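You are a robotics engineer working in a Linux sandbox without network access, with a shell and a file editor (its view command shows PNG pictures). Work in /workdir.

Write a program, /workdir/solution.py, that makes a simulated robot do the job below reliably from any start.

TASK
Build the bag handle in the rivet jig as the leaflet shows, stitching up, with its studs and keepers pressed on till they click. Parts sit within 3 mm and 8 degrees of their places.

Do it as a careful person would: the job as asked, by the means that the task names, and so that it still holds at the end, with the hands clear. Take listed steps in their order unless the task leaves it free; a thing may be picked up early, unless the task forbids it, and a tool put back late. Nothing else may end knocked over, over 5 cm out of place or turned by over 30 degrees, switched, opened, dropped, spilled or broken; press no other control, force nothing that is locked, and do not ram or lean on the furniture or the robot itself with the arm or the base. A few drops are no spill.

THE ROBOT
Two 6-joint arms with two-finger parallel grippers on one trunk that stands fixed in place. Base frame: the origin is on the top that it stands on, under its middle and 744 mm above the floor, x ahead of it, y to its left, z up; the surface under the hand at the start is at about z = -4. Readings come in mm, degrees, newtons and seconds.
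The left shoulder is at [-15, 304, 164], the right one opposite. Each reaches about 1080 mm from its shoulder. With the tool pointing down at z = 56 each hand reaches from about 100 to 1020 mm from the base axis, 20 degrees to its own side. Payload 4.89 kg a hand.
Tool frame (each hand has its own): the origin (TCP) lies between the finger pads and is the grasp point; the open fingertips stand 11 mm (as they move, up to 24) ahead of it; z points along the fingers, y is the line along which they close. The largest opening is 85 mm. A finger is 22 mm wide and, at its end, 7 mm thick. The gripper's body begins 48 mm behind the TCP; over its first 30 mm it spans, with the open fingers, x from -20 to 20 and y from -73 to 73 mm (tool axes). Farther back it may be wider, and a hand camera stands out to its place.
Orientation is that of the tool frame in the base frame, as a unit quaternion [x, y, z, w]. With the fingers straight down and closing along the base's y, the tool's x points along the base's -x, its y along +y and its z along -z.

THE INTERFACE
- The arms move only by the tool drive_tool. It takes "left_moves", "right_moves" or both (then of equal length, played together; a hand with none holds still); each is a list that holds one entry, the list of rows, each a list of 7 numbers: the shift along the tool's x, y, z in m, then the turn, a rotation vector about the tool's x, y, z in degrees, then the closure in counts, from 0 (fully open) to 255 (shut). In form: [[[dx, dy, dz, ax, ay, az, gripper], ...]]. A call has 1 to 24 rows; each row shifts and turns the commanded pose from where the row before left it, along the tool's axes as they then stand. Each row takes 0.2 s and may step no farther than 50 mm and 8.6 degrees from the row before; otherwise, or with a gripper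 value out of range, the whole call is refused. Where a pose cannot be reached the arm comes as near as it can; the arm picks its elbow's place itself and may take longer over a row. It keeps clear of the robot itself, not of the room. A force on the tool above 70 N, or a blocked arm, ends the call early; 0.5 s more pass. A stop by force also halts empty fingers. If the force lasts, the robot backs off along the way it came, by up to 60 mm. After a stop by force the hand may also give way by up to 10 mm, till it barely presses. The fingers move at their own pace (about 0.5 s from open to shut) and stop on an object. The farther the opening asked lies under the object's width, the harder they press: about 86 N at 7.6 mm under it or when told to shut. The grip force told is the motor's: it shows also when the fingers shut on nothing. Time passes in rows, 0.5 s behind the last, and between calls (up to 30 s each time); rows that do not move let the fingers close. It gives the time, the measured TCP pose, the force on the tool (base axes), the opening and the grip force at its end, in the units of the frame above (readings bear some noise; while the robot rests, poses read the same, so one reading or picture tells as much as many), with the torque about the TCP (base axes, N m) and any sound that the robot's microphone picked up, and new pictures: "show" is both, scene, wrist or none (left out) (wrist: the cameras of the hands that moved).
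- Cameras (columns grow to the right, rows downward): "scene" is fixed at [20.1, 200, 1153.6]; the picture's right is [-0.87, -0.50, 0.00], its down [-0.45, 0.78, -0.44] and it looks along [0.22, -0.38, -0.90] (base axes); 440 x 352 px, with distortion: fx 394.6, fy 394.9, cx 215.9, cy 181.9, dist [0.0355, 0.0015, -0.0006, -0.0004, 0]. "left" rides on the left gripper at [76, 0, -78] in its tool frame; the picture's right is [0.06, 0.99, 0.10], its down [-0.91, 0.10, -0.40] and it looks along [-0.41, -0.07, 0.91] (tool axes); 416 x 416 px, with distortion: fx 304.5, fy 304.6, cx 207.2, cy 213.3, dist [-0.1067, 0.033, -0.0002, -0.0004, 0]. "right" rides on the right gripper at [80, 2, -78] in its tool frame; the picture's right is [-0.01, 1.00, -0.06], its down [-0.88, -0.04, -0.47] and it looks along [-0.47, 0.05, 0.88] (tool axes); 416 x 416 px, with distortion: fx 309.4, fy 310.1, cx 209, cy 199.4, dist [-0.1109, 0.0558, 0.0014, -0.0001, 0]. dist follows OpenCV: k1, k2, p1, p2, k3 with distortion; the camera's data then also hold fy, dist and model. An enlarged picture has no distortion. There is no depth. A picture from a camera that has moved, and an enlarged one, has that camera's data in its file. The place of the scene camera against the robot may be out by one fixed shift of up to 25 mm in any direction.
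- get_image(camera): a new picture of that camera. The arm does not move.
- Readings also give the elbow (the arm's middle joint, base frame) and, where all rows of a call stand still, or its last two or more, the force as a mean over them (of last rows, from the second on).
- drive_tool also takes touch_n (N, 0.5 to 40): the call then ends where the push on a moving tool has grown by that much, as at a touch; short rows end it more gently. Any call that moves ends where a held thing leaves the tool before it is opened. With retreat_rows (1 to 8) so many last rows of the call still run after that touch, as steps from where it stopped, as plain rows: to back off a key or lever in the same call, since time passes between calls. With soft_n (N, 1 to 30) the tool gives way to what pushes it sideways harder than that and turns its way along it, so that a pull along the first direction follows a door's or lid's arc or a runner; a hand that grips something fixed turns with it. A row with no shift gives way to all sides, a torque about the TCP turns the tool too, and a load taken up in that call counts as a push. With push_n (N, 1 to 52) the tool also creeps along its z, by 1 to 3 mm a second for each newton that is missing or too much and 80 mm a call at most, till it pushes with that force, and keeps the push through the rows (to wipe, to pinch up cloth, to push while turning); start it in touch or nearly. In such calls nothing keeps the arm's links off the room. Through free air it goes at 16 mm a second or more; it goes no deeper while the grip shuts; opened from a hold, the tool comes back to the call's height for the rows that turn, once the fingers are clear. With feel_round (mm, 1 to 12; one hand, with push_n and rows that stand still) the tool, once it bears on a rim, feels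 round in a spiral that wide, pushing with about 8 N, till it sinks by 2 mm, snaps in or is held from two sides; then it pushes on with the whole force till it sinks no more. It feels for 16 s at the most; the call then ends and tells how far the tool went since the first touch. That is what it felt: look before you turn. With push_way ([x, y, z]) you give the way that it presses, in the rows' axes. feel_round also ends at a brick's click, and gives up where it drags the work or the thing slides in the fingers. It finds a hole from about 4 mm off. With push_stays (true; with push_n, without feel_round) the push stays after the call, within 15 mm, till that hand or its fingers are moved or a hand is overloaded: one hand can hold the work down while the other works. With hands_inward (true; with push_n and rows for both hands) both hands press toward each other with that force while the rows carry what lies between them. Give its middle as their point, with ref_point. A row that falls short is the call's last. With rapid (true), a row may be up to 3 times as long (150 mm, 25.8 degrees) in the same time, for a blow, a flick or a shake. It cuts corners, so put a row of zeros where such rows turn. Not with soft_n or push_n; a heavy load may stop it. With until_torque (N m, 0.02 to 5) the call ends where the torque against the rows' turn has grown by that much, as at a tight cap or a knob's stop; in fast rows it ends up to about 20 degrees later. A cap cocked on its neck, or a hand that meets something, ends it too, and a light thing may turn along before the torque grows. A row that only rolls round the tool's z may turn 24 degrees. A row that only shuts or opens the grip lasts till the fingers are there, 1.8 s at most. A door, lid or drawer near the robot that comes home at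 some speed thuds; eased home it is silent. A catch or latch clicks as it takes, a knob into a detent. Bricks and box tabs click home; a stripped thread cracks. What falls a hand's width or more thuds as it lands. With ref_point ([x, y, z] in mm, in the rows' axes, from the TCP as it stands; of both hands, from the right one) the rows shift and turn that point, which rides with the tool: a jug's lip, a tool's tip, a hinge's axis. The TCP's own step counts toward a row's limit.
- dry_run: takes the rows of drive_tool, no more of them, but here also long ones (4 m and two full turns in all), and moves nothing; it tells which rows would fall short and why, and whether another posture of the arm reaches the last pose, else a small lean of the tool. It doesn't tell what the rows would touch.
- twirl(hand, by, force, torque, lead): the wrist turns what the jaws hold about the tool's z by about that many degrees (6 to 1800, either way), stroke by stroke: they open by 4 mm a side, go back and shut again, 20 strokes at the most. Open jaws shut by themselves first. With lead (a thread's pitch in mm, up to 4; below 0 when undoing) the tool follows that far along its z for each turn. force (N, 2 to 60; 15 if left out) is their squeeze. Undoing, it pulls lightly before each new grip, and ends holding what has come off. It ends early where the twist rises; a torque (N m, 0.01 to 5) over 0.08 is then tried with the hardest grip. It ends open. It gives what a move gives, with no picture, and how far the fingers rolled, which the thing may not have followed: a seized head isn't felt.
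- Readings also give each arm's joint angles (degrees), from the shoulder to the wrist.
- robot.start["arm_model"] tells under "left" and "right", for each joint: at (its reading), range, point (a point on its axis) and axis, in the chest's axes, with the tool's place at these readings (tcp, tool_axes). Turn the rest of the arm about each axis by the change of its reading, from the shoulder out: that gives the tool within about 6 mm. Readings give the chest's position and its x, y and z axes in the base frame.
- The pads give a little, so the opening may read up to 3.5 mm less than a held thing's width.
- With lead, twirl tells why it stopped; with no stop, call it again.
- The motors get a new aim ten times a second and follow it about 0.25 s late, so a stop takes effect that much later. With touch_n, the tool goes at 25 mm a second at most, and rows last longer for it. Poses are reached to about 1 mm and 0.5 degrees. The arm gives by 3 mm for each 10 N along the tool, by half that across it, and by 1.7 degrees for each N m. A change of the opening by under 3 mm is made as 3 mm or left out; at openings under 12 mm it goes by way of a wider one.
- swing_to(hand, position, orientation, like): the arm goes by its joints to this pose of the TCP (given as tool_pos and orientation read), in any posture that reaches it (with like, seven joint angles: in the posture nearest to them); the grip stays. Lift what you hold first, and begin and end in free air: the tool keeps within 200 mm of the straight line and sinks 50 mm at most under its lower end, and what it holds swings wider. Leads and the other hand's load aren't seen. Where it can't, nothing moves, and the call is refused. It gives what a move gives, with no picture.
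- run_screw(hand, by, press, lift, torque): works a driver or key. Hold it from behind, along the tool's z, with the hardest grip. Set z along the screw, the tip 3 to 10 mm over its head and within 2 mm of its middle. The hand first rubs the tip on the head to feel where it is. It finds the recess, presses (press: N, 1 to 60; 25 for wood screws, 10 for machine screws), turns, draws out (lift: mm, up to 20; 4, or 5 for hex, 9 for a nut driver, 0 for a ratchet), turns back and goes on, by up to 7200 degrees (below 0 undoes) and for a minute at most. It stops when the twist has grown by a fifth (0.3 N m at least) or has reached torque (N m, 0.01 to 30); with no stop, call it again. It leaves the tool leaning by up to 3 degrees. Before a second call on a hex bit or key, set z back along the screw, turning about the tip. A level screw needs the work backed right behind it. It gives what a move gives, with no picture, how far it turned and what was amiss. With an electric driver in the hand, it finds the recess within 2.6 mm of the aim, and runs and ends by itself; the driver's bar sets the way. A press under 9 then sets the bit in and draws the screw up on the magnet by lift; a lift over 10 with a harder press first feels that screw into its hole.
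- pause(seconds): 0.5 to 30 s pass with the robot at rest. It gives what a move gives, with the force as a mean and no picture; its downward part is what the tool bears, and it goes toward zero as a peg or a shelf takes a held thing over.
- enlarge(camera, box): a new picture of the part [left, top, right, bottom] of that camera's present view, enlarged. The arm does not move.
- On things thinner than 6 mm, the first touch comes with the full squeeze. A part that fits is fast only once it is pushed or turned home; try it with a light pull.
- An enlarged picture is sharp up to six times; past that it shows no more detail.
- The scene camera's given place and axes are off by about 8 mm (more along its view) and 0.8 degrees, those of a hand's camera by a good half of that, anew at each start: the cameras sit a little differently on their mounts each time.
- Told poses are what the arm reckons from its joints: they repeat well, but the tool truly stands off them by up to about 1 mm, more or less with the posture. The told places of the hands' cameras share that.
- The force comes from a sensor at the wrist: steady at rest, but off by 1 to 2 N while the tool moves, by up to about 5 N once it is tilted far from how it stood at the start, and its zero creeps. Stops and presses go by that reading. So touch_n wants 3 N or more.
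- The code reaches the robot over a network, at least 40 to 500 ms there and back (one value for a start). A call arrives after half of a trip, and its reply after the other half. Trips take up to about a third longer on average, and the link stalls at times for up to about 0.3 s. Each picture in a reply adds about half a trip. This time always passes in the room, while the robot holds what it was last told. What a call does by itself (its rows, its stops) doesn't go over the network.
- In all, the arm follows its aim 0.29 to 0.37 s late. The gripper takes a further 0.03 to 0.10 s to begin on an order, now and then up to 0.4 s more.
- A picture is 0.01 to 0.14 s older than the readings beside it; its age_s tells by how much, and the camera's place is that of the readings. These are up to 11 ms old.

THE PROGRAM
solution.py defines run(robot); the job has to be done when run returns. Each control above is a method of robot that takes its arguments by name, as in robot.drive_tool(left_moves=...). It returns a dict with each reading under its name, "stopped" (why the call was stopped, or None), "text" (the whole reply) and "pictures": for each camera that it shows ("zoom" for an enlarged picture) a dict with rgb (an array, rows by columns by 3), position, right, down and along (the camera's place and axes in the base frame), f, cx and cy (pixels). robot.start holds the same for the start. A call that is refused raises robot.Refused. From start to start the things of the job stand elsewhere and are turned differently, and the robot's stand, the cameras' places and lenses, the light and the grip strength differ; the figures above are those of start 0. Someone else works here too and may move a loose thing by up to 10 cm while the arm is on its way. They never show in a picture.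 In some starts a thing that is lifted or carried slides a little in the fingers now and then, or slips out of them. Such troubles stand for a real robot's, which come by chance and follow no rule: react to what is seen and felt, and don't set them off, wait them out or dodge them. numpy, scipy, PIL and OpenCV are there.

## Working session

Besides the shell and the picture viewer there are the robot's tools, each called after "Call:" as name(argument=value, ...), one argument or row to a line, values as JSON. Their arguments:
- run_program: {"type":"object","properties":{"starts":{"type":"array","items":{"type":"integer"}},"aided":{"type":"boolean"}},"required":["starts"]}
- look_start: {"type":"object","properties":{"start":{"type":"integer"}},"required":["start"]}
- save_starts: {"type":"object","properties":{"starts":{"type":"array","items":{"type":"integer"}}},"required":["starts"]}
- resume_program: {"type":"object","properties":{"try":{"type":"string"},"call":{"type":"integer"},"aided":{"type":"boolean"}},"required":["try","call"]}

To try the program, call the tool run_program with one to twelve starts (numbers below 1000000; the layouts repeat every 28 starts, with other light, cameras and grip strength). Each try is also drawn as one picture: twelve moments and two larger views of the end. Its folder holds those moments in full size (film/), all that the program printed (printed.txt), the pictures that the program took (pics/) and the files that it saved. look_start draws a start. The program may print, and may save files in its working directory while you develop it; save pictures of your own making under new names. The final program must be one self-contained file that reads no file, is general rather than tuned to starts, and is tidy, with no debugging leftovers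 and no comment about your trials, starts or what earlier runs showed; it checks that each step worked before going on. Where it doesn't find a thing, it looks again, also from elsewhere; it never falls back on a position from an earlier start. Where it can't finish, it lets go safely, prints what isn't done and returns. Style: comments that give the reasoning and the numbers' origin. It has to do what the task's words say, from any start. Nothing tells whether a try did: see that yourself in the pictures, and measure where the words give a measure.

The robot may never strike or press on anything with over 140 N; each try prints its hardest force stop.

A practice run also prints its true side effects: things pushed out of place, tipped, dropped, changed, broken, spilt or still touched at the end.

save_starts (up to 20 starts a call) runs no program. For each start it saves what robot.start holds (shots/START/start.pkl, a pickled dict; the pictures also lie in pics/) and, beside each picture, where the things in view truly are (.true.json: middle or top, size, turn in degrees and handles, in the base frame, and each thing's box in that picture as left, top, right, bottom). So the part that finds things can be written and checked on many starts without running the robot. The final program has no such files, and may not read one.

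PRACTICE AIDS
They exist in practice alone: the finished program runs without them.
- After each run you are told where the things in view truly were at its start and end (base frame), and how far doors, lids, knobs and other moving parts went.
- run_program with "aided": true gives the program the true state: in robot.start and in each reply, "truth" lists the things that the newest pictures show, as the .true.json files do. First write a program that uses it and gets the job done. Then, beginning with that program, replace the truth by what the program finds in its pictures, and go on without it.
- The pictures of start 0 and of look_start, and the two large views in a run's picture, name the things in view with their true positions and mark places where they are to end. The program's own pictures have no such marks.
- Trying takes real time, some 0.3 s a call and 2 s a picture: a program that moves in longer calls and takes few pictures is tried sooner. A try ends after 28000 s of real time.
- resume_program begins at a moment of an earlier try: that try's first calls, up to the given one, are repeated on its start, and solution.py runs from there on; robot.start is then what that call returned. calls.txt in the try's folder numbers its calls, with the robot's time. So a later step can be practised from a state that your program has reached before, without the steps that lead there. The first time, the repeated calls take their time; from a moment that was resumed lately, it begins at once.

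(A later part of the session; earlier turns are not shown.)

```bash
cd /workdir && cat src/50_hand.py src/60_cell.py
```

```text
# ---------------------------------------------------------------------------------------------
# Moving a hand
# ---------------------------------------------------------------------------------------------
WIDE_OPEN = 85.0
PINCH = 3.0  # asking for this much less than a part's width grips it with about 20 N
ROW_SHIFT, ROW_TURN, ROWS_PER_CALL = 45.0, 8.0, 24  # a little under the interface's limits
TRAVEL_FLOOR = 58.0  # above all that lies on the table: the finished handle ends below z = 52
ROOMY = 36.0  # from this clearance of the ball model on, the robot never refuses a pose
TIGHT = 8.0  # and below this one a pose is not even asked for
OVER_LEAFLET = 335.0  # TCP height that clears the leaflet (at most 290 mm tall) wherever it is
# Where an idle arm waits (swing, reach, wrist height): folded over its foot or, to let the other
# hand at a part beside that foot, drawn up slim with its shoulder turned away.
RESTS = [(25, 300, OVER_LEAFLET + TOOL_LENGTH),
         *((swing, 200, 860) for swing in (0, 60, -60, 100, -100, 140, -140))]


@functools.lru_cache
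def gripper_balls(opening):
    """The gripper's body (first seven balls), fingers, cable plug and camera, in the tool frame."""
    half, tip = opening / 2, fingertip(opening)
    finger = np.array([[0, half + 4, tip - 12, 12], [0, half + 10, tip - 40, 16],
                       [0, 38 + half / 3, -55, 22]])
    return np.vstack([rods(((0, 0, -250), (0, 0, -85), 40, 7)), finger, finger * (1, -1, 1, 1),
                      [[-35, 0, -88, 20], [80, 0, -85, 24]]])


class Hand:
    """One arm with its gripper and camera."""

    def __init__(self, robot, name):
        self.robot, self.name, self.sign = robot, name, 1 if name == "left" else -1
        self.other = None
        self.jig = None
        self.hold(None)
        self.snapped = False  # whether the microphone has heard a part snap on
        self.camera_error = np.zeros(6)
        self.asked_opening = WIDE_OPEN
        self.read(robot.start)
        self.obstacles = []  # convex bodies, each as the equations of its faces
        self.blocked = []  # places at which the hand has met something unforeseen
        self.lens = robot.start["pictures"][name]
        first = Picture(self, self.lens)
        self.camera_place = self.R.T @ (first.told_place - self.p)
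        self.camera_axes = self.R.T @ first.told_axes
        self.rests = [Posture(self.sign, [*rest, 0, 90, 0]) for rest in RESTS]
        for rest in self.rests:
            rest.body = self.body(rest)

    def read(self, reply):
        self.reply = reply
        self.p = np.array(reply[self.name + "_tool_pos"], float)
        self.R = Rotation.from_quat(reply[self.name + "_orientation"]).as_matrix()
        self.force = np.array(reply[self.name + "_contact_force"], float)
        self.opening = reply[self.name + "_width"]
        self.now = self.posture(self.p, self.R)
        self.now.body = self.body(self.now)

    def hold(self, part):
        """Note what the fingers hold, as a part in the tool frame."""
        self.held, self.load = part, part.balls() if part else np.zeros((0, 4))

    # -- clearance

    def fence(self, obstacles):
        """Keep off these bodies from now on, and give up the rests to which they bar the way."""
        self.obstacles = obstacles
        self.rests[2:] = [rest for rest in self.rests[2:] if all(
            self.clearance(posture, None) >= ROOMY
            for posture in self.leg(self.rests[1].numbers, rest.numbers))]

    def balls(self, posture, opening=None):
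        """Balls round the wrist, gripper, camera and load."""
        tool = np.vstack([gripper_balls(round(opening or self.opening)), self.load])
        tool[:, :3] = tool[:, :3] @ posture.R.T + posture.p
        return np.vstack([tool, posture.outer])

    def posture(self, p, R):
        return Posture.of(self.sign, p, R)

    def body(self, posture, opening=None):
        return np.vstack([posture.inner, posture.middle, self.balls(posture, opening)])

    def clearance(self, posture, other, opening=None):
        """Least distance from itself, the obstacles and the other arm (in a posture, if given)."""
        if not posture.valid or any(np.linalg.norm(posture.p - p) < 40 for p in self.blocked):
            return -np.inf
        hand = self.balls(posture, opening)
        arm = np.vstack([hand, posture.middle])
        # The mast and the obstacles are drawn generously, so they need less room.
        gaps = [gap(hand, posture.inner), gap(hand[7:-9], posture.middle), gap(arm, MAST) + 20]
        for faces in self.obstacles:
            outside = (arm[:, :3] @ faces[:, :3].T + faces[:, 3]).max(1)
            gaps.append((outside - arm[:, 3]).min() + 10)
        if other:
            gaps.append(gap(np.vstack([arm, posture.inner]), other.body))
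        return min(gaps)

    # -- paths

    def leg(self, start, end):
        """Postures from one set of numbers to another, some 25 mm or 7 degrees apart."""
        change = end - start
        arc = np.radians(change[0]) * np.hypot(max(start[1], end[1]), WRIST_SIDE)
        count = int(max(np.linalg.norm([arc, *change[1:3]]) / 25, np.abs(change[3:]).sum() / 7)) + 1
        return (Posture(self.sign, start + change * (i + 1) / count) for i in range(count))

    def route(self, p, R):
        """Poses that lead to (p, R) through free air, or None: direct, lifted or drawn in."""
        start, end, other = self.now, self.posture(p, R), self.other.now
        if self.clearance(end, other) < TIGHT:
            return None
        need = min(ROOMY, max(self.clearance(start, other), 0), self.clearance(end, other)) - 3
        floor = min(TRAVEL_FLOOR, self.lowest(start), self.lowest(end)) - 3
        a, b = start.numbers, end.numbers
        top = max(a[2], b[2]) + 20

        def via(numbers, height, reach=None, swing=None):
            return np.r_[swing or numbers[0], reach or numbers[1], height, numbers[3:]]

        def detours():
            yield []
            yield [via((a + b) / 2, top + 20)]
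            yield [via(a, top), via(b, top)]
            for height, reach in [*itertools.product((top, 450, 620), (380, 300, 480)), (800, 200)]:
                yield [via((a + b) / 2, height, reach)]
                for swing in (None, (a[0] + b[0]) / 2, -25):  # where the wrist does its turning
                    yield [via(a, height, reach, swing), via(b, height, reach, swing)]
                yield [via(a, height), via(a, height, reach), via(b, height, reach), via(b, height)]

        for detour in detours():
            stops, path = [a, *detour, b], []
            for posture in itertools.chain(*map(self.leg, stops, stops[1:])):
                if self.clearance(posture, other) < need or self.lowest(posture) < floor:
                    break
                path.append((posture.p, posture.R))
            else:
                return path
        return None

    def lowest(self, posture):
        balls = self.balls(posture)
        return (balls[:, 2] - balls[:, 3]).min()

    def rows(self, poses, shift=ROW_SHIFT, swing=ROW_TURN):
        """The interface's rows from the present pose through the given ones."""
        rows, p, R = [], self.p, self.R
        for index, (next_p, next_R) in enumerate(poses):
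            if index + 1 < len(poses) and np.linalg.norm(poses[index + 1][0] - p) < shift \
                    and angle_between(R, poses[index + 1][1]) < swing:
                continue
            spin = Rotation.from_matrix(R.T @ next_R).as_rotvec(degrees=True)
            count = int(max(np.linalg.norm(next_p - p) / shift, np.linalg.norm(spin) / swing)) + 1
            for _ in range(count):
                rows.append((np.r_[R.T @ (next_p - p) / 1000, spin] / count).tolist())
                R = R @ Rotation.from_rotvec(spin / count, degrees=True).as_matrix()
            p = next_p
        return rows

    def feasible(self, poses, last=()):
        """Whether the robot itself agrees to the poses (thinned to fit one call) and `last`."""
        picks = np.unique(np.linspace(0, len(poses) - 1, 20 - len(last)).round().astype(int))
        rows, p, R = [], self.p, self.R
        for next_p, next_R in [poses[i] for i in picks] + list(last):
            spin = Rotation.from_matrix(R.T @ next_R).as_rotvec(degrees=True)
            rows.append([*map(float, np.r_[R.T @ (next_p - p) / 1000, spin]), 128.0])
            p, R = next_p, next_R
        return "fall short" not in self.robot.dry_run(**{self.name + "_moves": [rows]})["text"]

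    # -- moves

    def drive(self, poses, shift=ROW_SHIFT, opening=None, rest=0, **options):
        """Go through the poses, then stand for `rest` rows. Returns why it stopped, or None."""
        if opening is not None:
            self.asked_opening = opening
        counts = float(np.clip(255 * (1 - self.asked_opening / WIDE_OPEN), 0, 255))
        rows = [row + [counts] for row in self.rows(poses, shift) + [[0.0] * 6] * rest]
        for first in range(0, len(rows), ROWS_PER_CALL):
            moves = {self.name + "_moves": [rows[first:first + ROWS_PER_CALL]]}
            self.read(self.robot.drive_tool(**moves, **options))
            odd(self, moves, options)
            self.snapped |= "snap" in self.reply.get("heard", "")
            if self.held and self.opening < self.asked_opening + PINCH / 2:
                name = self.held.name
                self.hold(None)
                raise Mishap(f"the {name} is not in the fingers")
            if self.reply["stopped"]:
                break
        return self.reply["stopped"]

    def travel(self, p, R, opening=None, then=()):
        """Go to a pose through free air, if there is a way and the poses `then` can follow."""
        path = self.route(p, R)
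        if path is None or not self.feasible(path, then):
            note("  no way", self.name, p, "route" if path is None else "dry run")
            return False
        path.insert(0, (self.p, self.R))
        # A load goes at half speed, as one would carry a small loose thing.
        stopped = self.drive(path[1:], ROW_SHIFT / (1.8 if self.held else 1), opening, rest=1)
        if stopped or np.linalg.norm(self.p - p) > 8:
            note("travel off", self.name, stopped, self.p - p)
        if stopped:  # back along the way that is known to be free
            reached = np.argmin([np.linalg.norm(self.p - place) for place, _ in path])
            met = self.p
            self.drive(path[reached::-1], rest=1)
            if np.linalg.norm(self.p - met) > 60:
                self.blocked.append(met)
        return not stopped and np.linalg.norm(self.p - p) < 15

    def go_to_any(self, poses, room=ROOMY, opening=None):
        """Go to the first of the poses that has the room and a way to it."""
        return any(self.clearance(self.posture(p, R), self.other.now, opening) >= room
                   and self.travel(p, R, opening) for p, R in poses)

    def park(self, rest=None):
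        """Go to a rest; if the other hand is in the way, that one withdraws first."""
        rest, home = rest or self.rests[0], self.other.rests[0]
        return (np.linalg.norm(self.p - rest.p) < 20
                or gap(rest.body, self.other.now.body) >= ROOMY and self.travel(rest.p, rest.R)
                or self.other.travel(home.p, home.R) and self.travel(rest.p, rest.R))

    def trouble(self, poses, opening=None):
        """How awkward the poses are (0: not at all), and where the other arm had best be."""
        postures = [self.posture(p, R) for p, R in poses]
        own = min(self.clearance(posture, None, opening) for posture in postures)
        if own < TIGHT:
            return np.inf, None
        body, options = np.vstack([self.body(posture, opening) for posture in postures]), []
        for bother, rest in zip([0, 5, *range(12, 30)], [self.other.now, *self.other.rests]):
            room = min(own, gap(body, rest.body))
            options.append((bother + 2 * max(ROOMY + 4 - room, 0) if room >= TIGHT else np.inf, rest))
            if room >= min(own, ROOMY + 4):
                break
        cost, rest = min(options, key=lambda option: option[0])
        # Keep the wrist's last joint near its middle, and spare it needless turning.
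        roll, present = postures[0].numbers[5], self.now.numbers[5]
        return cost + abs(roll - present) / 40 + abs(roll) / 60 + max(abs(roll) - 150, 0), rest

    def squeeze(self, opening):
        """Move only the fingers."""
        self.drive([], opening=opening, rest=1)

    def rise(self, height, pace=ROW_SHIFT):
        return self.drive([(self.p + height * UP, self.R)], shift=pace)

    # -- camera

    def preview(self, p=None, R=None):
        """The geometry of the picture that the camera would take from a pose."""
        p, R = self.p if p is None else p, self.R if R is None else R
        right, down, along = (R @ self.camera_axes).T
        picture = Picture(self, dict(self.lens, position=p + R @ self.camera_place,
                                     right=right, down=down, along=along))
        picture.tool_p, picture.tool_R = p, R
        return picture

    def snap(self):
        return Picture(self, self.robot.get_image(camera=self.name)["pictures"][self.name])

    def zoom(self, points):
        """An enlarged picture of the square round the points, six times at the most."""
        pixels, size = self.preview().project(points), self.lens["rgb"].shape[0]
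        low, high = pixels.min(0).clip(0, size), pixels.max(0).clip(0, size)
        side = int(np.clip((high - low).max(), size / 6, size))
        left, top = map(int, ((low + high - side) / 2).clip(0, size - side))
        reply = self.robot.enlarge(camera=self.name, box=[left, top, left + side, top + side])
        return Picture(self, reply["pictures"]["zoom"])

    def camera_at(self, place, R):
        """The TCP position that brings the camera to a place."""
        return np.asarray(place, float) - R @ self.camera_place


# ---------------------------------------------------------------------------------------------
# Getting to know the workplace
# ---------------------------------------------------------------------------------------------
TOLD_TABLE = -4.0  # the table's height to within 10 mm, until it has been measured
TABLE = np.array([[-110.0, -770.0], [780.0, 740.0]])  # corners of the area to be searched
OVERHANG = 70.0  # the arms may pass the table's sides by this much; walls and shelves stand off more
HOVER = 85.0  # with the TCP this high over a thing, the hand camera looks right at it


def cube(middle, half, height=0.0):
    return middle + corners((-half, half), (-half, half), (0, height))


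def in_sight(place, points, balls, spare=8.0):
    """Which of the points can be seen from `place` past the balls."""
    rays = points - place
    length = np.linalg.norm(rays, axis=1, keepdims=True)
    centres = balls[:, :3] - place
    along = (rays / length @ centres.T)
    across = (centres ** 2).sum(1) - along ** 2
    return ~((along > 0) & (along < length) & (across < (balls[:, 3] + spare) ** 2)).any(1)


class Workplace:
    """Both hands and what they have learnt about the leaflet and the jig."""

    def __init__(self, robot):
        self.left, self.right = self.hands = Hand(robot, "left"), Hand(robot, "right")
        self.left.other, self.right.other = self.right, self.left
        self.table, self.scale = TOLD_TABLE, 1.0
        self.leaflet = None
        self.borders = np.zeros((0, 4))  # of the table, as planes that face inward

    def table_view(self, picture, z, grain=2.0):
        """A top view of the table, in which the robot and the leaflet count as unseen."""
        frame = picture.on_level(corners(*[(0, len(picture.rgb))] * 2), z)[:, :2].clip(*TABLE)
        low, high = frame.min(0), frame.max(0)
        view = TopView(picture, at_height((low + high) / 2, z), (high - low) / 2 + 10, grain)
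        coarse = view.points[::4, ::4]
        free = self.unhidden(picture, coarse.reshape(-1, 3), picture.hand.other.now)
        free = np.kron(free.reshape(coarse.shape[:2]), np.ones((4, 4), bool))
        view.seen &= free[:view.seen.shape[0], :view.seen.shape[1]]
        return view

    def on_table(self, points, margin):
        return (points @ self.borders[:, :3].T + self.borders[:, 3] > margin).all(1)

    def unhidden(self, picture, points, other_arm):
        hand = picture.hand
        own = hand.posture(picture.tool_p, picture.tool_R)
        balls = np.vstack([own.inner, own.middle, other_arm.body, MAST])
        free = picture.shows(points) & self.on_table(points, 5)
        free[free] = in_sight(picture.pose()[0], points[free], balls)
        screen = np.float32(picture.cover([self.leaflet]) | picture.fingers())
        return free & (picture.sample(screen, picture.project(points)[None])[0] == 0)

    def side_border(self, picture, outward):
        """The plane at which the table's wood ends, or the picture does, in a direction."""
        start = at_height(picture.tool_p, self.table) - 100 * outward
        view = TopView(picture, start + 250 * outward, (250, 200), 5, bearing(outward))
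        view.seen &= self.unhidden(picture, view.points.reshape(-1, 3),
                                   picture.hand.other.now).reshape(view.seen.shape)
        warmth = view.colours[..., 1]
        wood = view.seen & (warmth > np.median(warmth[:24][view.seen[:24]]) - 0.15)
        wooden = wood.sum(1) > 0.25 * view.seen.sum(1) + 3
        # Strips that lie on the table make gaps too, but none of 60 mm.
        beyond = ndimage.binary_opening(~np.r_[wooden, [False] * 12], np.ones(12))
        reach = start @ outward + view.grain * beyond.argmax()
        foot = ARM_FOOT * (1, picture.hand.sign, 1) @ outward + 75  # that stands on the table
        note("border", picture.hand.name, reach, foot)
        return [*-outward, max(reach, foot)]

    def fence(self, sheet, sides):
        """Make obstacles of the leaflet and of the room round the table, to which it is square."""
        self.leaflet = leaflet_corners(sheet, self.table)
        back = heading(sheet[2])
        self.borders = np.array([[*-back, back @ self.leaflet[-1]]])  # a wall is right behind it
        self.borders = np.vstack([self.borders, *(
            self.side_border(side, heading(sheet[2] + 90 * side.hand.sign)) for side in sides)])
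        walls = self.borders + np.outer((0, OVERHANG, OVERHANG), (0, 0, 0, 1))
        for hand in self.hands:
            hand.fence([ConvexHull(self.leaflet).equations, *walls[:, None]])
            note("rests", [round(r.numbers[0]) for r in hand.rests])

    def read_leaflet(self):
        """Find the leaflet and the table's sides. Returns the long strips from the bottom up."""
        for hand in self.hands:
            hand.rise(max(OVER_LEAFLET - hand.p[2], 0))
        if not (self.right.park() and self.left.park()):
            raise Failed("the arms find no way to their rests")
        sides = [keep("side", hand.snap()) for hand in self.hands]
        hand = self.left
        guesses = corners(range(380, 660, 14), range(-330, 340, 15), range(-21, 22, 7),
                          range(380, 480, 25))
        for y, yaw in ((20, 0), (150, 20), (-100, -20), (20, 0)):
            R = aim(yaw, 24)
            if not hand.go_to_any((hand.camera_at((x, y, 460), R), R) for x in (180, 240, 300)):
                continue
            sheet, fit = match_sheet(keep("leaflet", hand.snap()), self.table, guesses)
            if fit < 0.75:  # a true match correlates with about 0.95
                continue
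            self.fence(sheet, sides)
            # Face it squarely, with the fingers swung up out of the way of its top row.
            place = at_height(sheet, 380) - 250 * heading(sheet[2])
            hand.go_to_any((hand.camera_at(place, R), R)
                           for R in (aim(sheet[2], tilt) for tilt in (38, 32)))
            picture = keep("sheet", hand.zoom(self.leaflet[:4]))
            sheet, fit = match_sheet(picture, self.table, sheet + corners(*[(-8, 0, 8)] * 2, [0], [0]))
            order = read_order(picture, sheet, self.table) if fit > 0.75 else None
            note("leaflet", sheet, fit, order)
            if order:
                return order
        raise Failed("the leaflet could not be read")

    def find_jig(self):
        """The jig to within about 10 mm, from its blue plate."""
        hand = self.left
        places = [(310, 0), (310, 200), (310, -150), (220, 0), (420, 0)]
        for _ in range(8):
            place = at_height(places.pop(0), 440) if places else None
            if place is None or not hand.go_to_any(
                    (hand.camera_at(place, R), R) for R in (aim(yaw, -22) for yaw in (0, -90, -45))):
                continue
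            plate = find_plate(self.table_view(keep("jig", hand.snap()), self.table + PLATE_TOP))
            note("plate", plate)
            if plate and 0.87 < plate.length / PLATE[0] < 1.14 and plate.whole:
                return Jig([*plate.middle[:2], self.table + BAR_TOP, plate.yaw % 180,
                            plate.length / PLATE[0]])
            if plate and apart(plate.middle, place) > 25:
                places.insert(0, plate.middle)
        raise Failed("the jig was not found")

    def calibrate(self, hand, rough):
        """Find how the hand's camera truly sits, and the jig, from views of the empty pockets.

        Turning the hand about its own axis shows the camera's offset across it, tilting it the
        offset along it, and near and far views its angles.
        """
        hand.other.park()
        hand.jig, sightings = rough, []
        ahead = bearing(rough.middle - ARM_FOOT * (1, hand.sign, 1)) + 15 * hand.sign
        views = [(0, 0, 0, 190), (0, 0, -22, 80), (0, 0, 25, 80), (0, 0, 0, 45),
                 (0, 120, 0, HOVER), (0, 0, 0, HOVER), (0, -120, 0, HOVER),
                 (-100, -30, 0, HOVER), (100, -30, 0, HOVER)]
        spare_views = [(0, 60, 15, 120), (0, -60, -15, 120), (50, 90, 0, 60), (-50, -90, 0, 60)]
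        for count, (along, yaw, tilt, distance) in enumerate(views + spare_views, 1):
            target = hand.jig.at((along * hand.sign, 0, 0))
            turns = [aim(ahead + hand.sign * yaw + more, tilt) for more in (0, -25, 25, -50, 50)]
            if hand.go_to_any(((target - distance * R[:, 2], R) for R in turns), opening=WIDE_OPEN):
                near = np.abs(POCKETS - along * hand.sign) < (130 if count == 1 else 60)
                picture = keep("calib", hand.zoom(np.vstack([cube(p, 16) for p in hand.jig.pockets()[near]])))
                sightings += find_pockets(picture, hand.jig, 14 if count < 7 else 8)
            if len(sightings) >= 3:
                hand.camera_error, hand.jig, misses = adjust(sightings, rough)
                good = {id(sighting[0]) for sighting, miss in zip(sightings, misses) if miss < 0.6}
                if count >= len(views) and len(good) >= len(views) - 1:
                    break
        else:
            raise Failed(f"the {hand.name} camera could not be calibrated on the jig's pockets")
        note("calib", hand.name, count, len(sightings), hand.camera_error, hand.jig.numbers, round(hand.jig.scale, 4), "miss", np.mean(misses), np.max(misses), "r", np.median(RINGS) / hand.jig.scale)
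        self.table, self.scale = hand.jig.table, hand.jig.scale
```

```bash
cd /workdir && cat src/70_find.py src/80_take.py src/90_build.py dev/main_x3.py dev/common.py dev/mk.sh dev/ed.py
```

```text
# ---------------------------------------------------------------------------------------------
# Keeping track of the loose parts
# ---------------------------------------------------------------------------------------------
REST_HEIGHT = 17.0  # of the rests on which the leather lies, to about 2 mm


def overlap(one, other):
    return flat_gap(one.balls(), other.balls()) < -3


class Stock:
    """Where loose parts have been sighted, and how often each bit of the table has been seen."""

    def __init__(self, place):
        self.place = place
        self.sightings, self.refuted, self.built = [], [], []
        self.in_the_way = [place.left.jig.balls()]
        self.upset = False  # once something has gone wrong, parts may also lie on the jig
        cells = corners(*(np.arange(low, high, 30) for low, high in TABLE.T), [place.table])
        self.cells = cells[place.on_table(cells, 20)]
        self.looks = np.zeros(len(self.cells))
        self.dice = np.random.default_rng(0)

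    def paint_out_jig(self, view):
        """Give the jig and what is built in it the table's colour, so that strays stand out."""
        picture, jig = view.picture, view.picture.hand.jig
        wood = wood_colour(view)
        cold = wood[1] - view.colours[..., 1]

        def under(bodies):
            return view.lay(np.float32(picture.cover(bodies))) > 0

        x, y = np.array(PLATE) / 2 + 4
        plate = under([jig.at(corners((-x, x), (-y, y), (-BAR_TOP, PLATE_TOP - BAR_TOP)))])
        if self.upset and (plate & view.seen).any():
            blue = np.percentile(cold[plate & view.seen], 80)
            plate &= ndimage.binary_dilation(cold > 0.72 * blue)
        # A tab's ring stands out by 30 mm from its leather.
        built = [np.vstack([part.box(2), part.box(6) + 24 * part.R[:, 0]]) if part.name == "tab"
                 else part.box(2) for part in self.built]
        view.colours[plate | under(built) | under(jig.fittings()) & (cold > 0.2)] = wood

    def scan(self, picture):
        """Note the parts that a picture shows."""
        place = self.place
        for spot, foot, grain in ((spot_leather, REST_HEIGHT, 3.0), (spot_metal, 0, 1.5)):
            view = place.table_view(picture, place.table + max(foot + 3, 7), grain)
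            if view.seen.sum() > 400:
                self.paint_out_jig(view)
                for name, middle, yaw, trust in spot(view, place.scale):
                    part = Part(name, at_height(middle, place.table + foot), turn("z", yaw),
                                place.scale, trust)
                    if trust > 0.15 and (self.upset or not picture.hand.jig.covers(middle, -5)):
                        self.add(part)

    def add(self, part):
        """Note a sighting. Each close look that found nothing at its place halves its trust."""
        part.trust *= 0.5 ** sum(other.name == part.name and overlap(other, part)
                                 for other in self.refuted)
        twins = [other for other in self.sightings if other.name == part.name and overlap(other, part)]
        if part.trust >= max([other.trust for other in twins] + [0.1]):
            self.sightings = [other for other in self.sightings if other not in twins] + [part]

    def forget(self, part):
        """Strike out what was sighted at a part's place, but not the parts that lie on or under it."""
        self.sightings = [other for other in self.sightings if not overlap(other, part)
                          or bool(other.kind.holes) != bool(part.kind.holes) and other.trust > 0.7]

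    def likely(self, name):
        """Sightings of one kind as (trust, part), the likeliest first."""
        leather = [part for part in self.sightings if part.kind.holes and part.trust > 0.6]
        rated = []
        for part in self.sightings:
            if part.name == name:
                # Rails, rings and holes pass for small parts, and a piece of the core for a tab.
                doubtful = any(other.kind.holes > part.kind.holes
                               and flat_gap(other.balls(), part.balls()) < 8 for other in leather)
                rated.append((part.trust * (0.5 if doubtful else 1), part))
        return sorted(rated, key=lambda pair: -pair[0])

    def look(self, worth):
        """Scan the picture that shows most of the cells' worth. Returns whether there was one."""
        place, views = self.place, []
        wanted = worth > worth.max() / 30
        cells, worth = self.cells[wanted], worth[wanted]
        for cell in self.dice.choice(cells, 90, p=worth / worth.sum()):
            for hand in place.hands:
                R = aim(self.dice.uniform(-180, 180), self.dice.uniform(-22, 5))
                p = hand.camera_at(cell - self.dice.uniform(350, 440) * R @ hand.camera_axes[:, 2], R)
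                rest = hand.other.rests[0]
                if hand.clearance(hand.posture(p, R), rest) > ROOMY + 10 and p[0] > 50:
                    shown = place.unhidden(hand.preview(p, R), cells, rest)
                    busy = np.linalg.norm(hand.other.p - rest.p) < 20
                    views.append((worth[shown].sum() * (1.3 if busy else 1), hand, rest, p, R))
        for _, hand, rest, p, R in sorted(views, key=lambda view: -view[0])[:8]:
            if hand.other.park(rest) and hand.travel(p, R, WIDE_OPEN):
                picture = keep("survey", hand.snap(), built=[(b.name, b.p, b.R, b.scale) for b in self.built])
                self.scan(picture)
                # A part at the edge of the view may be missed, so that counts as less of a look.
                self.looks += np.mean([place.unhidden(picture, self.cells + shift, hand.other.now)
                                       for shift in corners((-16, 16), (-16, 16), [0])], 0) ** 3
                note("view", len(LOG) - 1, hand.name, p, (self.looks < 1).sum(), "t", hand.reply["t"])
                return True
        return False

    def look_further(self):
        """Look where it has looked least, the middle of the table counting most."""
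        x, y, _ = (self.cells - self.place.left.jig.middle).T
        self.look(0.15 ** (self.looks - self.looks.min()) * np.exp(-(x / 330) ** 2 - (y / 650) ** 2))

    def look_round(self, point):
        self.look(np.exp(-((self.cells - point)[:, :2] ** 2).sum(1) / 130 ** 2))

    def survey(self, wanted):
        """Look round until the wanted numbers of parts have been sighted well."""
        for _ in range(9):
            if all(sum(trust > 0.7 for trust, _ in self.likely(name)) >= count
                   for name, count in wanted.items()):
                break
            self.look_further()

    def best(self, name):
        """Take the likeliest sighting of a kind off the list; for a poor one, look on first."""
        for least in np.geomspace(0.45, 0.05, 20):
            trust, part = (self.likely(name) + [(0, None)])[0]
            if trust > least:
                self.sightings.remove(part)
                return part
            self.look_further()
        raise Failed(f"no {name} was found")

    def neighbours(self, least=0.5):
        """Balls round the things that the fingers must miss."""
        return np.vstack(self.in_the_way + [part.balls() for part in self.built] + [
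            part.balls() for name in KINDS for trust, part in self.likely(name) if trust > least])


# ---------------------------------------------------------------------------------------------
# Picking up
# ---------------------------------------------------------------------------------------------
Grasp = collections.namedtuple("Grasp", "hand grip yaw tilt")
APPROACH = 55.0  # the hand waits this far back from a grasp while it looks at the part
FINGER_ROOM = 12.0  # the fingers come down this much wider than the part


def grasp_pose(part, grasp):
    """The tool pose that brings the lowest bit of the pads to the grip's place on the part."""
    R = aim(grasp.yaw + (0 if part.kind.round else part.yaw), grasp.tilt)
    aside = np.clip(grasp.grip.shown + grasp.tilt / 4, -7.5, 7.5)  # tilted pads hold by a corner
    tips = (part.at((grasp.grip.x, 0, grasp.grip.z)) - aside * R[:, 0]
            + (11 * abs(R[2, 0]) + aside * R[2, 0]) * UP)
    return tips - fingertip(grasp.grip.width * part.scale) * R[:, 2], R


def finger_balls(p, R, opening):
    half = opening / 2 + 4
    tips = corners((-8, -3, 3, 8), (-half, half), [fingertip(opening) - 4])
    return np.c_[tips @ R.T + p, np.full(len(tips), 4)]


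def grasps(hands, part, neighbours):
    """Yields ways to take the part, the easiest first, each with where the other arm should be."""
    found = []
    per_degree = 3 if part.kind.holes > 1 else 1  # a strip could pivot in a corner grip
    for lean in range(0, 41, 8):
        for hand, grip, tilt in itertools.product(hands, part.kind.grips, {lean, -lean}):
            opening = grip.width * part.scale + FINGER_ROOM
            for yaw in grip.yaws:
                grasp = Grasp(hand, grip, yaw, tilt)
                p, R = grasp_pose(part, grasp)
                cost, rest = hand.trouble([(p, R), (p - APPROACH * R[:, 2], R)], opening)
                if cost < np.inf:
                    crowding = max(5 - flat_gap(finger_balls(p, R, opening), neighbours), 0)
                    found.append((cost + per_degree * lean + grip.bother + 6 * crowding, grasp, rest))
        found.sort(key=lambda option: option[0])
        while found and (lean == 40 or found[0][0] < per_degree * (lean + 8)):
            yield found.pop(0)[1:]


def inspect(hand, part, rough):
    """The part as a close-up shows it, lying flat within some millimetres of where expected."""
    view = Edges(keep("hover", hand.zoom(part.box(10)), part=(part.name, part.p, part.R, part.scale)), part.p)
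    strip = part.kind.holes > 1
    turns = [0] if part.kind.round else np.arange(-3, 3.1) if strip else range(-15, 16, 3)
    found = view.search(part, part.R.T[:2], (45, 6) if strip and rough else (9, 9),
                        [turn("z", angle) for angle in turns])
    height = 3 if part.kind.holes else 0.3
    found = refine([view], found, found, part.R, (9, 9, height, 0.05, 0.05, 0.05 if part.kind.round else 9))
    LOG[-1]["fit"] = (found.name, found.p, found.R, found.scale, found.trust)
    note("inspect", len(LOG) - 1, part.name, found.p, found.p - part.p, wrap(found.yaw - part.yaw), "trust", found.trust)
    return found


def look_in_hand(hand):
    """Update the held part's pose from a picture: it may have slid or pivoted in the pads."""
    part = hand.held.moved(hand.p, hand.R)
    view = Edges(keep("held", hand.zoom(part.box(5)), part=(part.name, part.p, part.R, part.scale)), part.p)
    found = refine([view], part, part, hand.R, (1, 1, 0.5, 0.3, 1.5, 0.05 if part.kind.round else 0.5))
    LOG[-1]["fit"] = (found.name, found.p, found.R, found.scale, found.trust)
    found = found.seen_from(hand.p, hand.R)
    note("held", len(LOG) - 1, found.p, found.p - hand.held.p, Rotation.from_matrix(found.R @ hand.held.R.T).as_rotvec(degrees=True), "trust", found.trust, "w", hand.opening)
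    hand.hold(found)


class Picker:
    def __init__(self, place, stock):
        self.place, self.stock = place, stock

    def hover(self, part):
        """Bring a hand over the part, ready to take it. Returns the grasp, or None."""
        ways = grasps(self.place.hands, part, self.stock.neighbours(part))
        for grasp, rest in itertools.islice(ways, 60):
            p, R = grasp_pose(part, grasp)
            grasp.hand.other.park(rest)
            opening = max(grasp.grip.width * part.scale + FINGER_ROOM, 34)
            if grasp.hand.travel(p - APPROACH * R[:, 2], R, opening, then=[(p, R)]):
                note("hover", part.name, part.p, grasp.hand.name, grasp.grip.x, grasp.grip.width, grasp[2:], "t", grasp.hand.reply["t"])
                self.hand = grasp.hand
                return grasp
        return None

    def grip(self, part, grasp):
        """Close on the part and lift it."""
        hand, width = grasp.hand, grasp.grip.width * part.scale
        p, R = grasp_pose(part, grasp)
        hand.drive([(p - 18 * R[:, 2], R)], shift=15, opening=width + FINGER_ROOM, rest=1)
        if hand.drive([(p, R)], shift=5, touch_n=8):
            note("  bumped", hand.p - p, hand.force)
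            hand.drive([(p - APPROACH * R[:, 2], R)], shift=20)
            raise Mishap(f"something lies in the way of the {part.name}")
        hand.squeeze(width - PINCH)
        held = part.seen_from(hand.p, hand.R)
        note("  grip", hand.p - p, "w", hand.opening - width, hand.reply[hand.name + "_grip_force"], hand.force, held.p)
        held.p[1] = 0  # closing centres it
        hand.hold(held)
        hand.rise(8, pace=4)
        hand.drive([(p + 12 * UP - APPROACH * R[:, 2], R)], shift=20)

    def take(self, name):
        """Pick up a part of this kind. Returns the hand."""
        for _ in range(12):
            part = self.stock.best(name)
            self.stock.sightings.remove(part)
            grasp = self.hover(part)
            if grasp is None:
                continue
            seen = inspect(grasp.hand, part, True)
            if seen.trust < 0.55:
                self.stock.look_at(grasp.hand, part.p)
                continue
            self.stock.forget(seen)
            self.grip(seen, grasp)
            return grasp.hand
        raise Failed(f"no {name} could be picked up")


# ---------------------------------------------------------------------------------------------
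# Building
# ---------------------------------------------------------------------------------------------
KIT = {"post": 5, "beige": 1, "black": 1, "core": 1, "tab": 2, "stud": 5, "keeper": 2}
# Where a part ends on the jig, from how far above that it is let down, and its possible turns.
Seat = collections.namedtuple("Seat", "name along up lead yaws")


def seats(bottom, top):
    return ([Seat("post", x, -2, 7, ANY_YAW) for x in POCKETS]
            + [Seat(bottom, 0, 0, 22, (0, 180)), Seat("core", 0, LEATHER, 18, (0, 180)),
               Seat("tab", POCKETS[0], LEATHER, 18, [180]), Seat("tab", POCKETS[4], LEATHER, 18, [0]),
               Seat(top, 0, 2 * LEATHER, 15, (0, 180))]
            + [Seat("stud", x, 3 * LEATHER, 11, ANY_YAW) for x in POCKETS]
            + [Seat("keeper", x, 3 * LEATHER - 9, 13, (0, 180)) for x in (-87.5, 87.5)])


def seated(jig, seat, yaw):
    """The part as it is to sit."""
    return Part(seat.name, jig.at(seat.along, 0, seat.up), turn("z", jig.yaw + yaw), jig.scale)


def pose_for(hand, goal):
    """The tool pose that brings the held part to the goal."""
    R = goal.R @ hand.held.R.T
    return goal.p - R @ hand.held.p, R


def carry(hand, seat):
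    options = []
    over = (34 - seat.up) * UP
    for yaw in seat.yaws:
        goal = seated(hand.jig, seat, yaw)
        p, R = pose_for(hand, goal)
        cost, rest = hand.trouble([(p, R), (p + over, R)])
        cost += 6 * max(2 - gap(finger_balls(p, R, hand.opening + 8), hand.jig.guides() + (0, 0, 5, 0)), 0)
        options.append((cost, goal, rest, p, R))
    for cost, goal, rest, p, R in sorted(options, key=lambda option: option[0]):
        if cost < np.inf:
            hand.other.park(rest)
            if hand.travel(p + over, R, then=[(p, R)]):
                return goal
    raise Failed("no way to the jig")


def put(h, seat, goal):
    look_in_hand(h)
    p, R = pose_for(h, goal)
    h.drive([(p + seat.lead * UP, R)], shift=15, rest=1); f0 = h.force
    st = h.drive([(p - 1.0 * UP, R)], shift=1.5, touch_n=5)
    note('PLACE', seat.name, h.p - p, h.force - f0, bool(st))
    if seat.name == 'post' or (h.p - p)[2] > 5:
        h.drive([], rest=1, push_n=8, feel_round=2)
        note('  felt', h.p - p, h.force - f0)
    if seat.name == 'keeper':
        h.drive([], rest=5, push_n=12)
        note('  pushed', h.p - p, h.force - f0)
    h.hold(None)
    h.squeeze(h.opening + 8)
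    h.rise(20, 7)
    if seat.name in ('stud', 'keeper'):
        R2 = aim(bearing(-R[:, 0])); top = goal.at((0, 0, goal.bounds()[1][2])) + 23.9 * UP
        h.drive([(top + 12 * UP, R2)])
        h.squeeze(0); h.drive([(top - 2 * UP, R2)], shift=1.5, touch_n=3)
        note('  top', h.p - top, h.force - f0)
        for force in (8, 14, 20, 35, 50):
            h.drive([], rest=5, push_n=force)
            note('  press', force, h.p - top, h.force - f0)
            if 'heard' in h.reply or (force >= 20 and (h.p - top)[2] < 0.5): break
        h.rise(25, 10)
    h.drive([(p + 50 * UP, R)], opening=45)
    note("after"); inspect(h, goal, False)


def run(robot):
    global QUIET
    QUIET = True
    W = Workplace(robot)
    try:
        order = W.read_leaflet(); rough = W.find_jig()
        for h in W.hands:
            W.calibrate(h, rough); rough = h.jig
        S = Stock(W); S.survey(KIT); K = Picker(W, S)
        for seat in seats(*order):
            for attempt in range(4):
                try:
                    h = K.take(seat.name)
                    look_in_hand(h)
                    put(h, seat, carry(h, seat))
                    break
                except Mishap as m:
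                    h = K.hand
                    note("MISHAP", m, h.p, h.reply['t']); print("MISHAP", m, h.p, h.reply['t'])
                    spot = at_height(h.p, W.table)
                    h.rise(30); h.squeeze(85); keep("mishap", h.snap())
                    S.look_at(h, spot)
    except Failed as e:
        print("FAILED", e)
    finally:
        pickle.dump(LOG, open('log.pkl', 'wb')); pickle.dump(TRACE, open('trace.pkl', 'wb')); open('notes.txt', 'w').write('\n'.join(NOTES) + '\n')
import pickle,glob,re,json,os,sys,time
for f in sorted(glob.glob('/workdir/src/*.py')): exec(compile(open(f).read(),f,'exec'))
np.set_printoptions(precision=2,suppress=True,linewidth=200)
class FakeHand:
    def __init__(s,e): s.p,s.R,s.opening=e['p'],e['R'],e['opening']; s.camera_error=np.array(e.get('error',np.zeros(6))); s.name=e['hand']; s.sign=1 if s.name=='left' else -1
def pic_of(e): return Picture(FakeHand(e),e['data'])
def surveys(pat='runs/009_*'):
    for f in sorted(glob.glob('/workdir/'+pat+'/**/survey.pkl',recursive=True)):
        log,truth=pickle.load(open(f,'rb')); yield int(re.search(r'start(\d+)',f)[1]),log,truth
def tile(ims,cols,out='/workdir/out/a.png',labels=None):
    ims=[np.ascontiguousarray(np.uint8(np.clip(i if i.ndim==3 else np.dstack([i]*3),0,255))[:,:,::-1]) for i in ims]
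    h=max(i.shape[0] for i in ims); w=max(i.shape[1] for i in ims)
    ims=[cv2.copyMakeBorder(i,0,h-i.shape[0]+1,0,w-i.shape[1]+1,cv2.BORDER_CONSTANT) for i in ims]
    if labels:
        for i,l in zip(ims,labels): cv2.putText(i,str(l),(2,11),0,0.38,(0,255,255),1)
    while len(ims)%cols: ims.append(ims[0]*0)
    cv2.imwrite(out,np.vstack([np.hstack(ims[i:i+cols]) for i in range(0,len(ims),cols)]))
_T={}
def truth_of(s):
    if not _T:
        def add(k,t):
            L=_T.setdefault(k%28,[])
            if not any(o['name']==t['name'] and apart(o['centre'],t['centre'])<4 for o in L): L.append(t)
        for k in os.listdir('/workdir/shots'):
            for t in json.load(open(f'/workdir/shots/{k}/pics/000_scene.true.json'))['things']: add(int(k),t)
        for k,log,tr in surveys('runs/*'):
            for t in tr: add(k,t)
    return _T[s%28]
def logs(pat):
    for f in sorted(glob.glob('/workdir/runs/'+pat+'/log.pkl')): yield f.split('/')[-2],pickle.load(open(f,'rb'))
def draw(E,part,size=300,col=(0,255,0)):
    P=E.picture; k=size/416; im=cv2.resize(P.rgb,(size,size),interpolation=cv2.INTER_AREA if k<1 else cv2.INTER_CUBIC)
    im=np.uint8(255*(im/255.)**0.7)
    pts,n=E.outline(part)
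    for u,v in np.int32(np.round((P.project(part.at(pts))+.5)*k-.5)).clip(0,size-1): im[v,u]=col
    return im
#!/bin/bash
# mk.sh main.py : build solution.py from the parts plus a main
cd /workdir; cat src/*.py $1 > solution.py; python3 -m py_compile solution.py
def sub(f,a,b):
    f='/workdir/src/'+f; s=open(f).read(); assert s.count(a)==1,(f,a,s.count(a)); open(f,'w').write(s.replace(a,b))
def cut(f,a,b,new):
    f='/workdir/src/'+f; s=open(f).read(); assert s.count(a)==1,(f,a,s.count(a)); i=s.index(a); j=s.index(b,i) if b else len(s); open(f,'w').write(s[:i]+new+s[j:])
```

```bash
cd /workdir && ls runs | tr '\n' ' '; echo; sed -n 1,60p runs/019_start0/notes.txt | cut -c1-220; echo ...; tail -75 runs/019_start0/notes.txt | cut -c1-220; cat dev/show.py dev/tr.py
```

```text
002_start1 004_start0 006_start0 007_start0 008_start26 008_start6 009_start100 009_start101 009_start102 009_start103 009_start104 009_start105 009_start106 009_start107 009_start108 009_start109 009_start110 009_start111 010_start0 010_start2 010_start7 011_start0 012_start18 012_start2 012_start7 013_start26 014_start11 014_start26 014_start7 015_start0 016_start9 017_start15 018_start1 019_start0 019_start2 019_start3 019_start4 019_start5 019_start6 019_start7 019_start8 
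shade {3: np.float32(0.4158623), 5: np.float32(0.7681064)}
leaflet [550.15 -39.98   0.94 387.91] 0.97 ('beige', 'black')
plate Blob(middle=array([308.31, -69.34,   2.  ]), length=395.99993896484375, width=79.99998474121094, yaw=90.0, area=19776.0, whole=True)
calib left 9 27 [ 0.02  3.58 -5.05  0.25 -0.09 -0.25] [309.93 -71.2   17.77  90.15   1.01] 1.01 miss 0.08 0.2 r 6.97
calib right 9 27 [ 2.22 -5.43 -6.86 -0.15  0.5  -0.01] [310.08 -70.88  17.79  90.12   1.01] 1.01 miss 0.08 0.14 r 6.96
view right [132.93 -56.65 283.63] 345 960
view right [ 409.73 -509.53  298.44] 184 751
view right [437.53  58.58 272.59] 165 601
view right [ 142.09 -161.3   272.92] 64 525
view right [412.56 268.72 287.27] 91 377
view right [ 589.13 -511.91  300.03] 28 302
hover post [ 274.07 -319.09   -2.41] left 0 5.8 (300, 0) t 147.9
inspect 27 post [ 275.64 -320.69   -2.46] [ 1.57 -1.6  -0.05] -0.0 trust 0.92
  grip [0.46 0.35 0.56] w 0.04 82.4 [ 0.2 -0.1  2.7] [ 4.02 -0.56 34.45]
held 28 [ 4.16 -0.32 34.47] [ 0.14 -0.32  0.01] [-0.   -0.47 -0.  ] trust 0.87 w 5.9
held 29 [ 4.13 -0.22 34.43] [-0.03  0.1  -0.04] [-0.02 -0.09 -0.  ] trust 0.88 w 5.9
   >> 159.7 stopped in row 6 (left hand): touch
PLACE post [0.11 0.34 1.65] [-0.3  0.1  0.8] True
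   >> 164.1 the left tool went since the first touch: [-1.4, 1.0, 0.1] | stopped in row 1 (left hand): it sank and bears again, or is held from two sides
  felt [-1.29  1.14  1.25] [ 0.5 -1.1  0.4]
after
inspect 30 post [ 309.66 -192.12   15.76] [-0.59  0.18  0.01] -0.0 trust 0.69
hover post [211.21 -48.73  -2.41] left 0 5.8 (300, 0) t 169.3
inspect 31 post [213.2  -49.18  -2.48] [ 2.   -0.45 -0.07] -0.0 trust 0.94
  grip [-0.1  -0.06 -0.02] w 0.04 84.0 [ 0.  -0.5  0.3] [ 4.01  0.25 33.88]
held 32 [ 4.11 -0.14 33.9 ] [ 0.1  -0.14  0.02] [-0.  -0.7  0. ] trust 0.86 w 5.9
held 33 [ 4.25 -0.05 33.84] [ 0.14  0.09 -0.06] [-0.01  0.26  0.  ] trust 0.96 w 5.9
   >> 181.3 stopped in row 6 (left hand): touch
PLACE post [-0.6   0.1   3.24] [-0.1  0.3 -0.7] True
   >> 187.8 the left tool went since the first touch: [0.1, 1.5, 0.1] | stopped in row 1 (left hand): it sank and bears again, or is held from two sides
  felt [-0.4   1.7   1.24] [-0.2 -1.1 -0.4]
after
inspect 34 post [ 310.25 -126.46   15.76] [0.18 0.24 0.01] 0.0 trust 0.73
hover post [ 467.65 -331.12   -2.41] left 0 5.8 (300, 0) t 194.3
inspect 35 post [ 467.75 -328.92   -2.49] [ 0.1   2.2  -0.07] -0.0 trust 0.89
  grip [ 0.35 -0.51  0.28] w 0.04 32.0 [ 0.3 -0.3  0.7] [ 4.84  0.05 34.16]
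held 36 [ 4.7  -0.23 34.21] [-0.14 -0.23  0.05] [-0.03 -1.    0.  ] trust 0.91 w 5.9
held 37 [ 4.64 -0.14 34.1 ] [-0.05  0.09 -0.1 ] [-0.02  0.4  -0.  ] trust 0.88 w 5.9
PLACE post [-0.11 -0.21  0.96] [ 0.2 -0.1  2.7] False
   >> 224.9 the left tool went since the first touch: [-0.4, -0.5, -0.9]
  felt [-0.41 -0.91 -0.14] [2.8 1.6 6.9]
after
inspect 38 post [309.73 -71.66  15.74] [-0.2  -0.46 -0.01] -0.0 trust 0.86
hover post [  69.46 -160.48   -2.41] right 0 5.8 (140, 0) t 238.4
inspect 39 post [  70.71 -163.12   -2.43] [ 1.26 -2.64 -0.02] 0.0 trust 0.91
  grip [-0.25 -0.25 -0.07] w 0.04 30.9 [-0.6 -0.2  0.3] [ 4.2  -0.26 33.81]
held 40 [ 4.01 -0.16 33.88] [-0.19 -0.16  0.07] [ 0.03 -1.41  0.  ] trust 0.98 w 5.9
held 41 [ 4.25 -0.28 34.07] [ 0.23 -0.12  0.2 ] [-0.01 -0.73 -0.  ] trust 0.98 w 5.9
   >> 255.6 stopped in row 6 (right hand): touch
PLACE post [0.42 0.03 2.91] [ 0.  -0.4 -0.3] True
   >> 266.6 the right tool went since the first touch: [0.9, 0.1, -0.7] | stopped in row 1 (right hand): it sank and bears again, or is held from two sides
  felt [1.62 0.03 0.31] [-0.3 -0.9  0.4]
after
inspect 42 post [310.36 -14.8   15.74] [ 0.4   0.52 -0.03] 0.0 trust 0.88
hover post [408.98 -86.46  -2.41] right 0 5.8 (80, 0) t 272.6
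inspect 43 post [406.82 -88.35  -2.44] [-2.16 -1.88 -0.03] 0.0 trust 0.95
  grip [ 0.68 -0.19  0.04] w 0.04 32.4 [0.5 0.2 0.4] [ 3.98  0.75 33.94]
held 44 [ 3.98 -0.08 34.03] [-0.01 -0.08  0.09] [-0.06 -1.16 -0.  ] trust 0.89 w 5.9
held 45 [ 3.6 -0.  34. ] [-0.38  0.08 -0.03] [-0.02 -0.04 -0.  ] trust 0.92 w 5.9
   >> 284.6 stopped in row 6 (right hand): touch
...
held 80 [ 0.54 -0.47 26.21] [ 0.   -0.47 -0.08] [ 0.   -0.09  0.  ] trust 0.98 w 15.2
held 81 [ 0.66 -0.31 26.12] [ 0.12  0.16 -0.08] [ 0.   -0.23  0.  ] trust 0.95 w 15.2
   >> 538.4 stopped in row 6 (right hand): touch
PLACE stud [0.45 0.55 6.08] [0. 0. 0.] True
   >> 540.6 the right tool went since the first touch: [0.1, -0.3, -2.7] | heard: snap | stopped in row 1 (right hand): it sank and bears again, or is held from two sides
  felt [0.85 0.45 2.98] [-0.5 -0.7  0.2]
   >> 547.4 stopped in row 10 (right hand): touch
  top [0.32 0.68 1.2 ] [-0.2  0.3  0.3]
  press 8 [0.72 1.18 0.7 ] [-0.7  0.   8.3]
  press 14 [1.52 0.98 0.5 ] [-1.1 -0.1 15.5]
  press 20 [1.32 1.08 0.4 ] [-1.1 -0.9 20.5]
after
inspect 82 stud [311.19 -70.65  28.47] [1.12 0.24 0.07] -0.0 trust 0.9
hover stud [ 222.35 -130.58   -2.41] right 0 15 (40, 0) t 556.1
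inspect 83 stud [ 221.79 -131.17   -2.56] [-0.56 -0.59 -0.14] 0.0 trust 0.94
  grip [0.61 0.37 0.65] w -0.36 18.3 [ 0.1 -0.1  0.1] [ 0.82  0.1  26.55]
held 84 [ 0.67 -0.08 26.33] [-0.16 -0.08 -0.22] [ 0.   -0.02  0.  ] trust 0.78 w 14.8
held 85 [ 1.2  -0.13 26.37] [ 0.53 -0.04  0.03] [-0.   -0.22 -0.  ] trust 0.83 w 14.8
   >> 568.0 stopped in row 7 (right hand): touch
PLACE stud [ 0.23 -0.27  5.53] [ 0.2 -0.2 -0.5] True
   >> 585.3 the right tool went since the first touch: [0.4, 0.4, -2.7]
  felt [0.63 0.33 2.93] [ 0.3 -0.2  7.1]
   >> 592.7 stopped in row 9 (right hand): touch
  top [0.64 0.32 2.2 ] [-0.5 -0.5  0.4]
  press 8 [0.74 0.52 1.8 ] [-0.1 -0.4  7.8]
   >> 596.0 heard: snap
  press 14 [1.04 0.52 0.8 ] [-0.6 -0.4 11. ]
after
inspect 86 stud [310.57 -15.12  28.44] [0.61 0.2  0.04] 0.0 trust 0.81
hover stud [366.23 110.04  -2.41] left 0 15 (0, 0) t 602.0
inspect 87 stud [366.66 109.77  -2.46] [ 0.43 -0.27 -0.05] -0.0 trust 0.85
  grip [ 0.54 -0.17  0.15] w 0.04 15.8 [-0.1  0.3  0.7] [ 0.38  0.22 26.06]
held 88 [ 0.8  -0.25 26.01] [ 0.41 -0.25 -0.05] [-0. -0. -0.] trust 1.0 w 15.2
held 89 [ 0.68 -0.01 26.01] [-0.12  0.24 -0.  ] [ 0.  -0.1  0. ] trust 0.98 w 15.2
   >> 617.9 stopped in row 9 (left hand): touch
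PLACE stud [0.17 0.11 3.53] [-0.8  0.2  1.9] True
   >> 624.7 stopped in row 10 (left hand): touch
  top [ 0.09 -0.31  2.15] [-0.4 -0.2  1.6]
  press 8 [ 0.49 -0.11  1.45] [-0.3 -0.1  8.1]
   >> 628.0 heard: snap
  press 14 [ 0.19 -0.31  0.45] [-0.6  0.5 13.3]
after
inspect 90 stud [310.41  49.53  28.45] [ 0.8  -0.38  0.08] -0.0 trust 0.71
hover keeper [ 389.88 -241.63   -2.41] right 0 31.2 (180, 0) t 634.6
inspect 91 keeper [ 389.05 -242.21   -2.32] [-0.83 -0.58  0.09] -0.73 trust 0.91
  grip [ 0.15  0.11 -0.12] w 0.88 33.2 [ 0.2 -0.5 -0.6] [ 0.23  0.   26.02]
held 92 [ 0.9   0.01 26.19] [0.67 0.01 0.18] [ 0.01  0.48 -0.06] trust 0.49 w 32.4
held 93 [ 0.74 -0.29 26.52] [-0.16 -0.31  0.33] [-0.02  2.    0.09] trust 0.84 w 32.4
   >> 648.7 stopped in row 10 (right hand): touch
PLACE keeper [0.76 0.05 3.06] [-0.6 -0.4  0.7] True
   >> 650.4 heard: snap
  pushed [0.96 0.05 1.26] [-1.4 -4.9 11.6]
   >> 658.1 stopped in row 10 (right hand): touch
  top [0.34 0.09 0.07] [ 0.2 -0.5  0.6]
  press 8 [ 0.54  0.19 -0.13] [-1.4 -1.1  6.2]
  press 14 [ 0.64  0.29 -0.33] [-3.1 -1.8 12. ]
  press 20 [ 0.64  0.29 -0.43] [-5.2 -2.6 20.3]
after
inspect 94 keeper [ 310.69 -158.17   19.32] [0.44 1.12 0.01] -0.01 trust 0.67
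hover keeper [ 304.23 -513.97   -2.41] right 0 31.2 (180, 0) t 668.6
inspect 95 keeper [ 303.34 -514.46   -2.33] [-0.89 -0.49  0.08] 1.47 trust 0.94
  grip [-0.24  0.56  0.29] w 0.88 32.4 [-0.7 -0.1 -0.2] [ 0.27 -0.55 26.43]
held 96 [ 0.55 -0.14 26.75] [ 0.28 -0.14  0.31] [ 0.03  2.84 -0.03] trust 0.75 w 32.4
held 97 [ 0.7  -0.2  26.82] [ 0.15 -0.07  0.07] [-0.02 -0.29  0.05] trust 0.86 w 32.4
   >> 686.9 stopped in row 10 (right hand): touch
PLACE keeper [0.3  0.28 3.27] [-0.2  0.6  1. ] True
  pushed [0.7  0.58 2.87] [-0.6 -0.7 10.6]
   >> 696.5 stopped in row 10 (right hand): touch
  top [0.61 0.18 1.47] [-0.1 -0.5  0.8]
  press 8 [0.91 0.38 1.17] [-1.2 -2.1  8.4]
  press 14 [0.91 0.38 0.97] [-0.9 -2.  12.8]
   >> 701.5 heard: snap
  press 20 [ 0.81  0.28 -0.13] [-4.5 -4.9 20.8]
after
inspect 98 keeper [310.76  18.93  19.25] [ 0.86  1.41 -0.06] 0.12 trust 0.73
exec(open('/workdir/dev/common.py').read())
size=int(sys.argv[1]); ims=[];lab=[]
for a in sys.argv[2:]:
    if '_' in a: (s,log),=logs(a); continue
    i=int(a); e=log[i]; P=pic_of(e)
    if 'fit' in e: f=Part(*e['fit']); ims.append(draw(Edges(P,f.p),f,size))
    else: ims.append(np.uint8(255*(cv2.resize(P.rgb,(size,size),interpolation=cv2.INTER_AREA)/255.)**.7))
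    lab.append(f"{s[9:]}:{i} {e['tag']}")
tile(ims,min(len(ims),1600//size),labels=lab)
exec(open('/workdir/dev/common.py').read())
T=pickle.load(open(f'/workdir/runs/{sys.argv[1]}/trace.pkl','rb')); a,b=map(float,sys.argv[2:4])
for e in T:
    if a<=e['t']<=b:
        rows=np.array(list(e['rows'].values())[0][0]); P=Posture.of(1 if e['hand']=='left' else -1,e['p'],e['R'])
        print(round(e['t'],1),e['hand'][0],len(rows),e['p'].round(1),P.numbers.round().astype(int),'F',e['force'],'w',e['opening'],e['held'] or '',e['options'] or '',(e['stopped'] or '')[11:70])
```

```bash
cd /workdir && ls runs/019_start0 runs/019_start0/film; ls runs/*.png 2>/dev/null | head; cat runs/019_start0/printed.txt | tail -5
```

```text
runs/019_start0:
calls.txt
film
film.png
log.pkl
notes.txt
pics
printed.txt
solution.py
trace.pkl

runs/019_start0/film:
00_0s.png
01_25s.png
02_63s.png
03_90s.png
04_116s.png
05_148s.png
06_225s.png
07_281s.png
08_352s.png
09_440s.png
10_618s.png
11_704s.png
MISHAP the stud is not in the fingers [ 306.6 -185.8   78. ] 436.1
```

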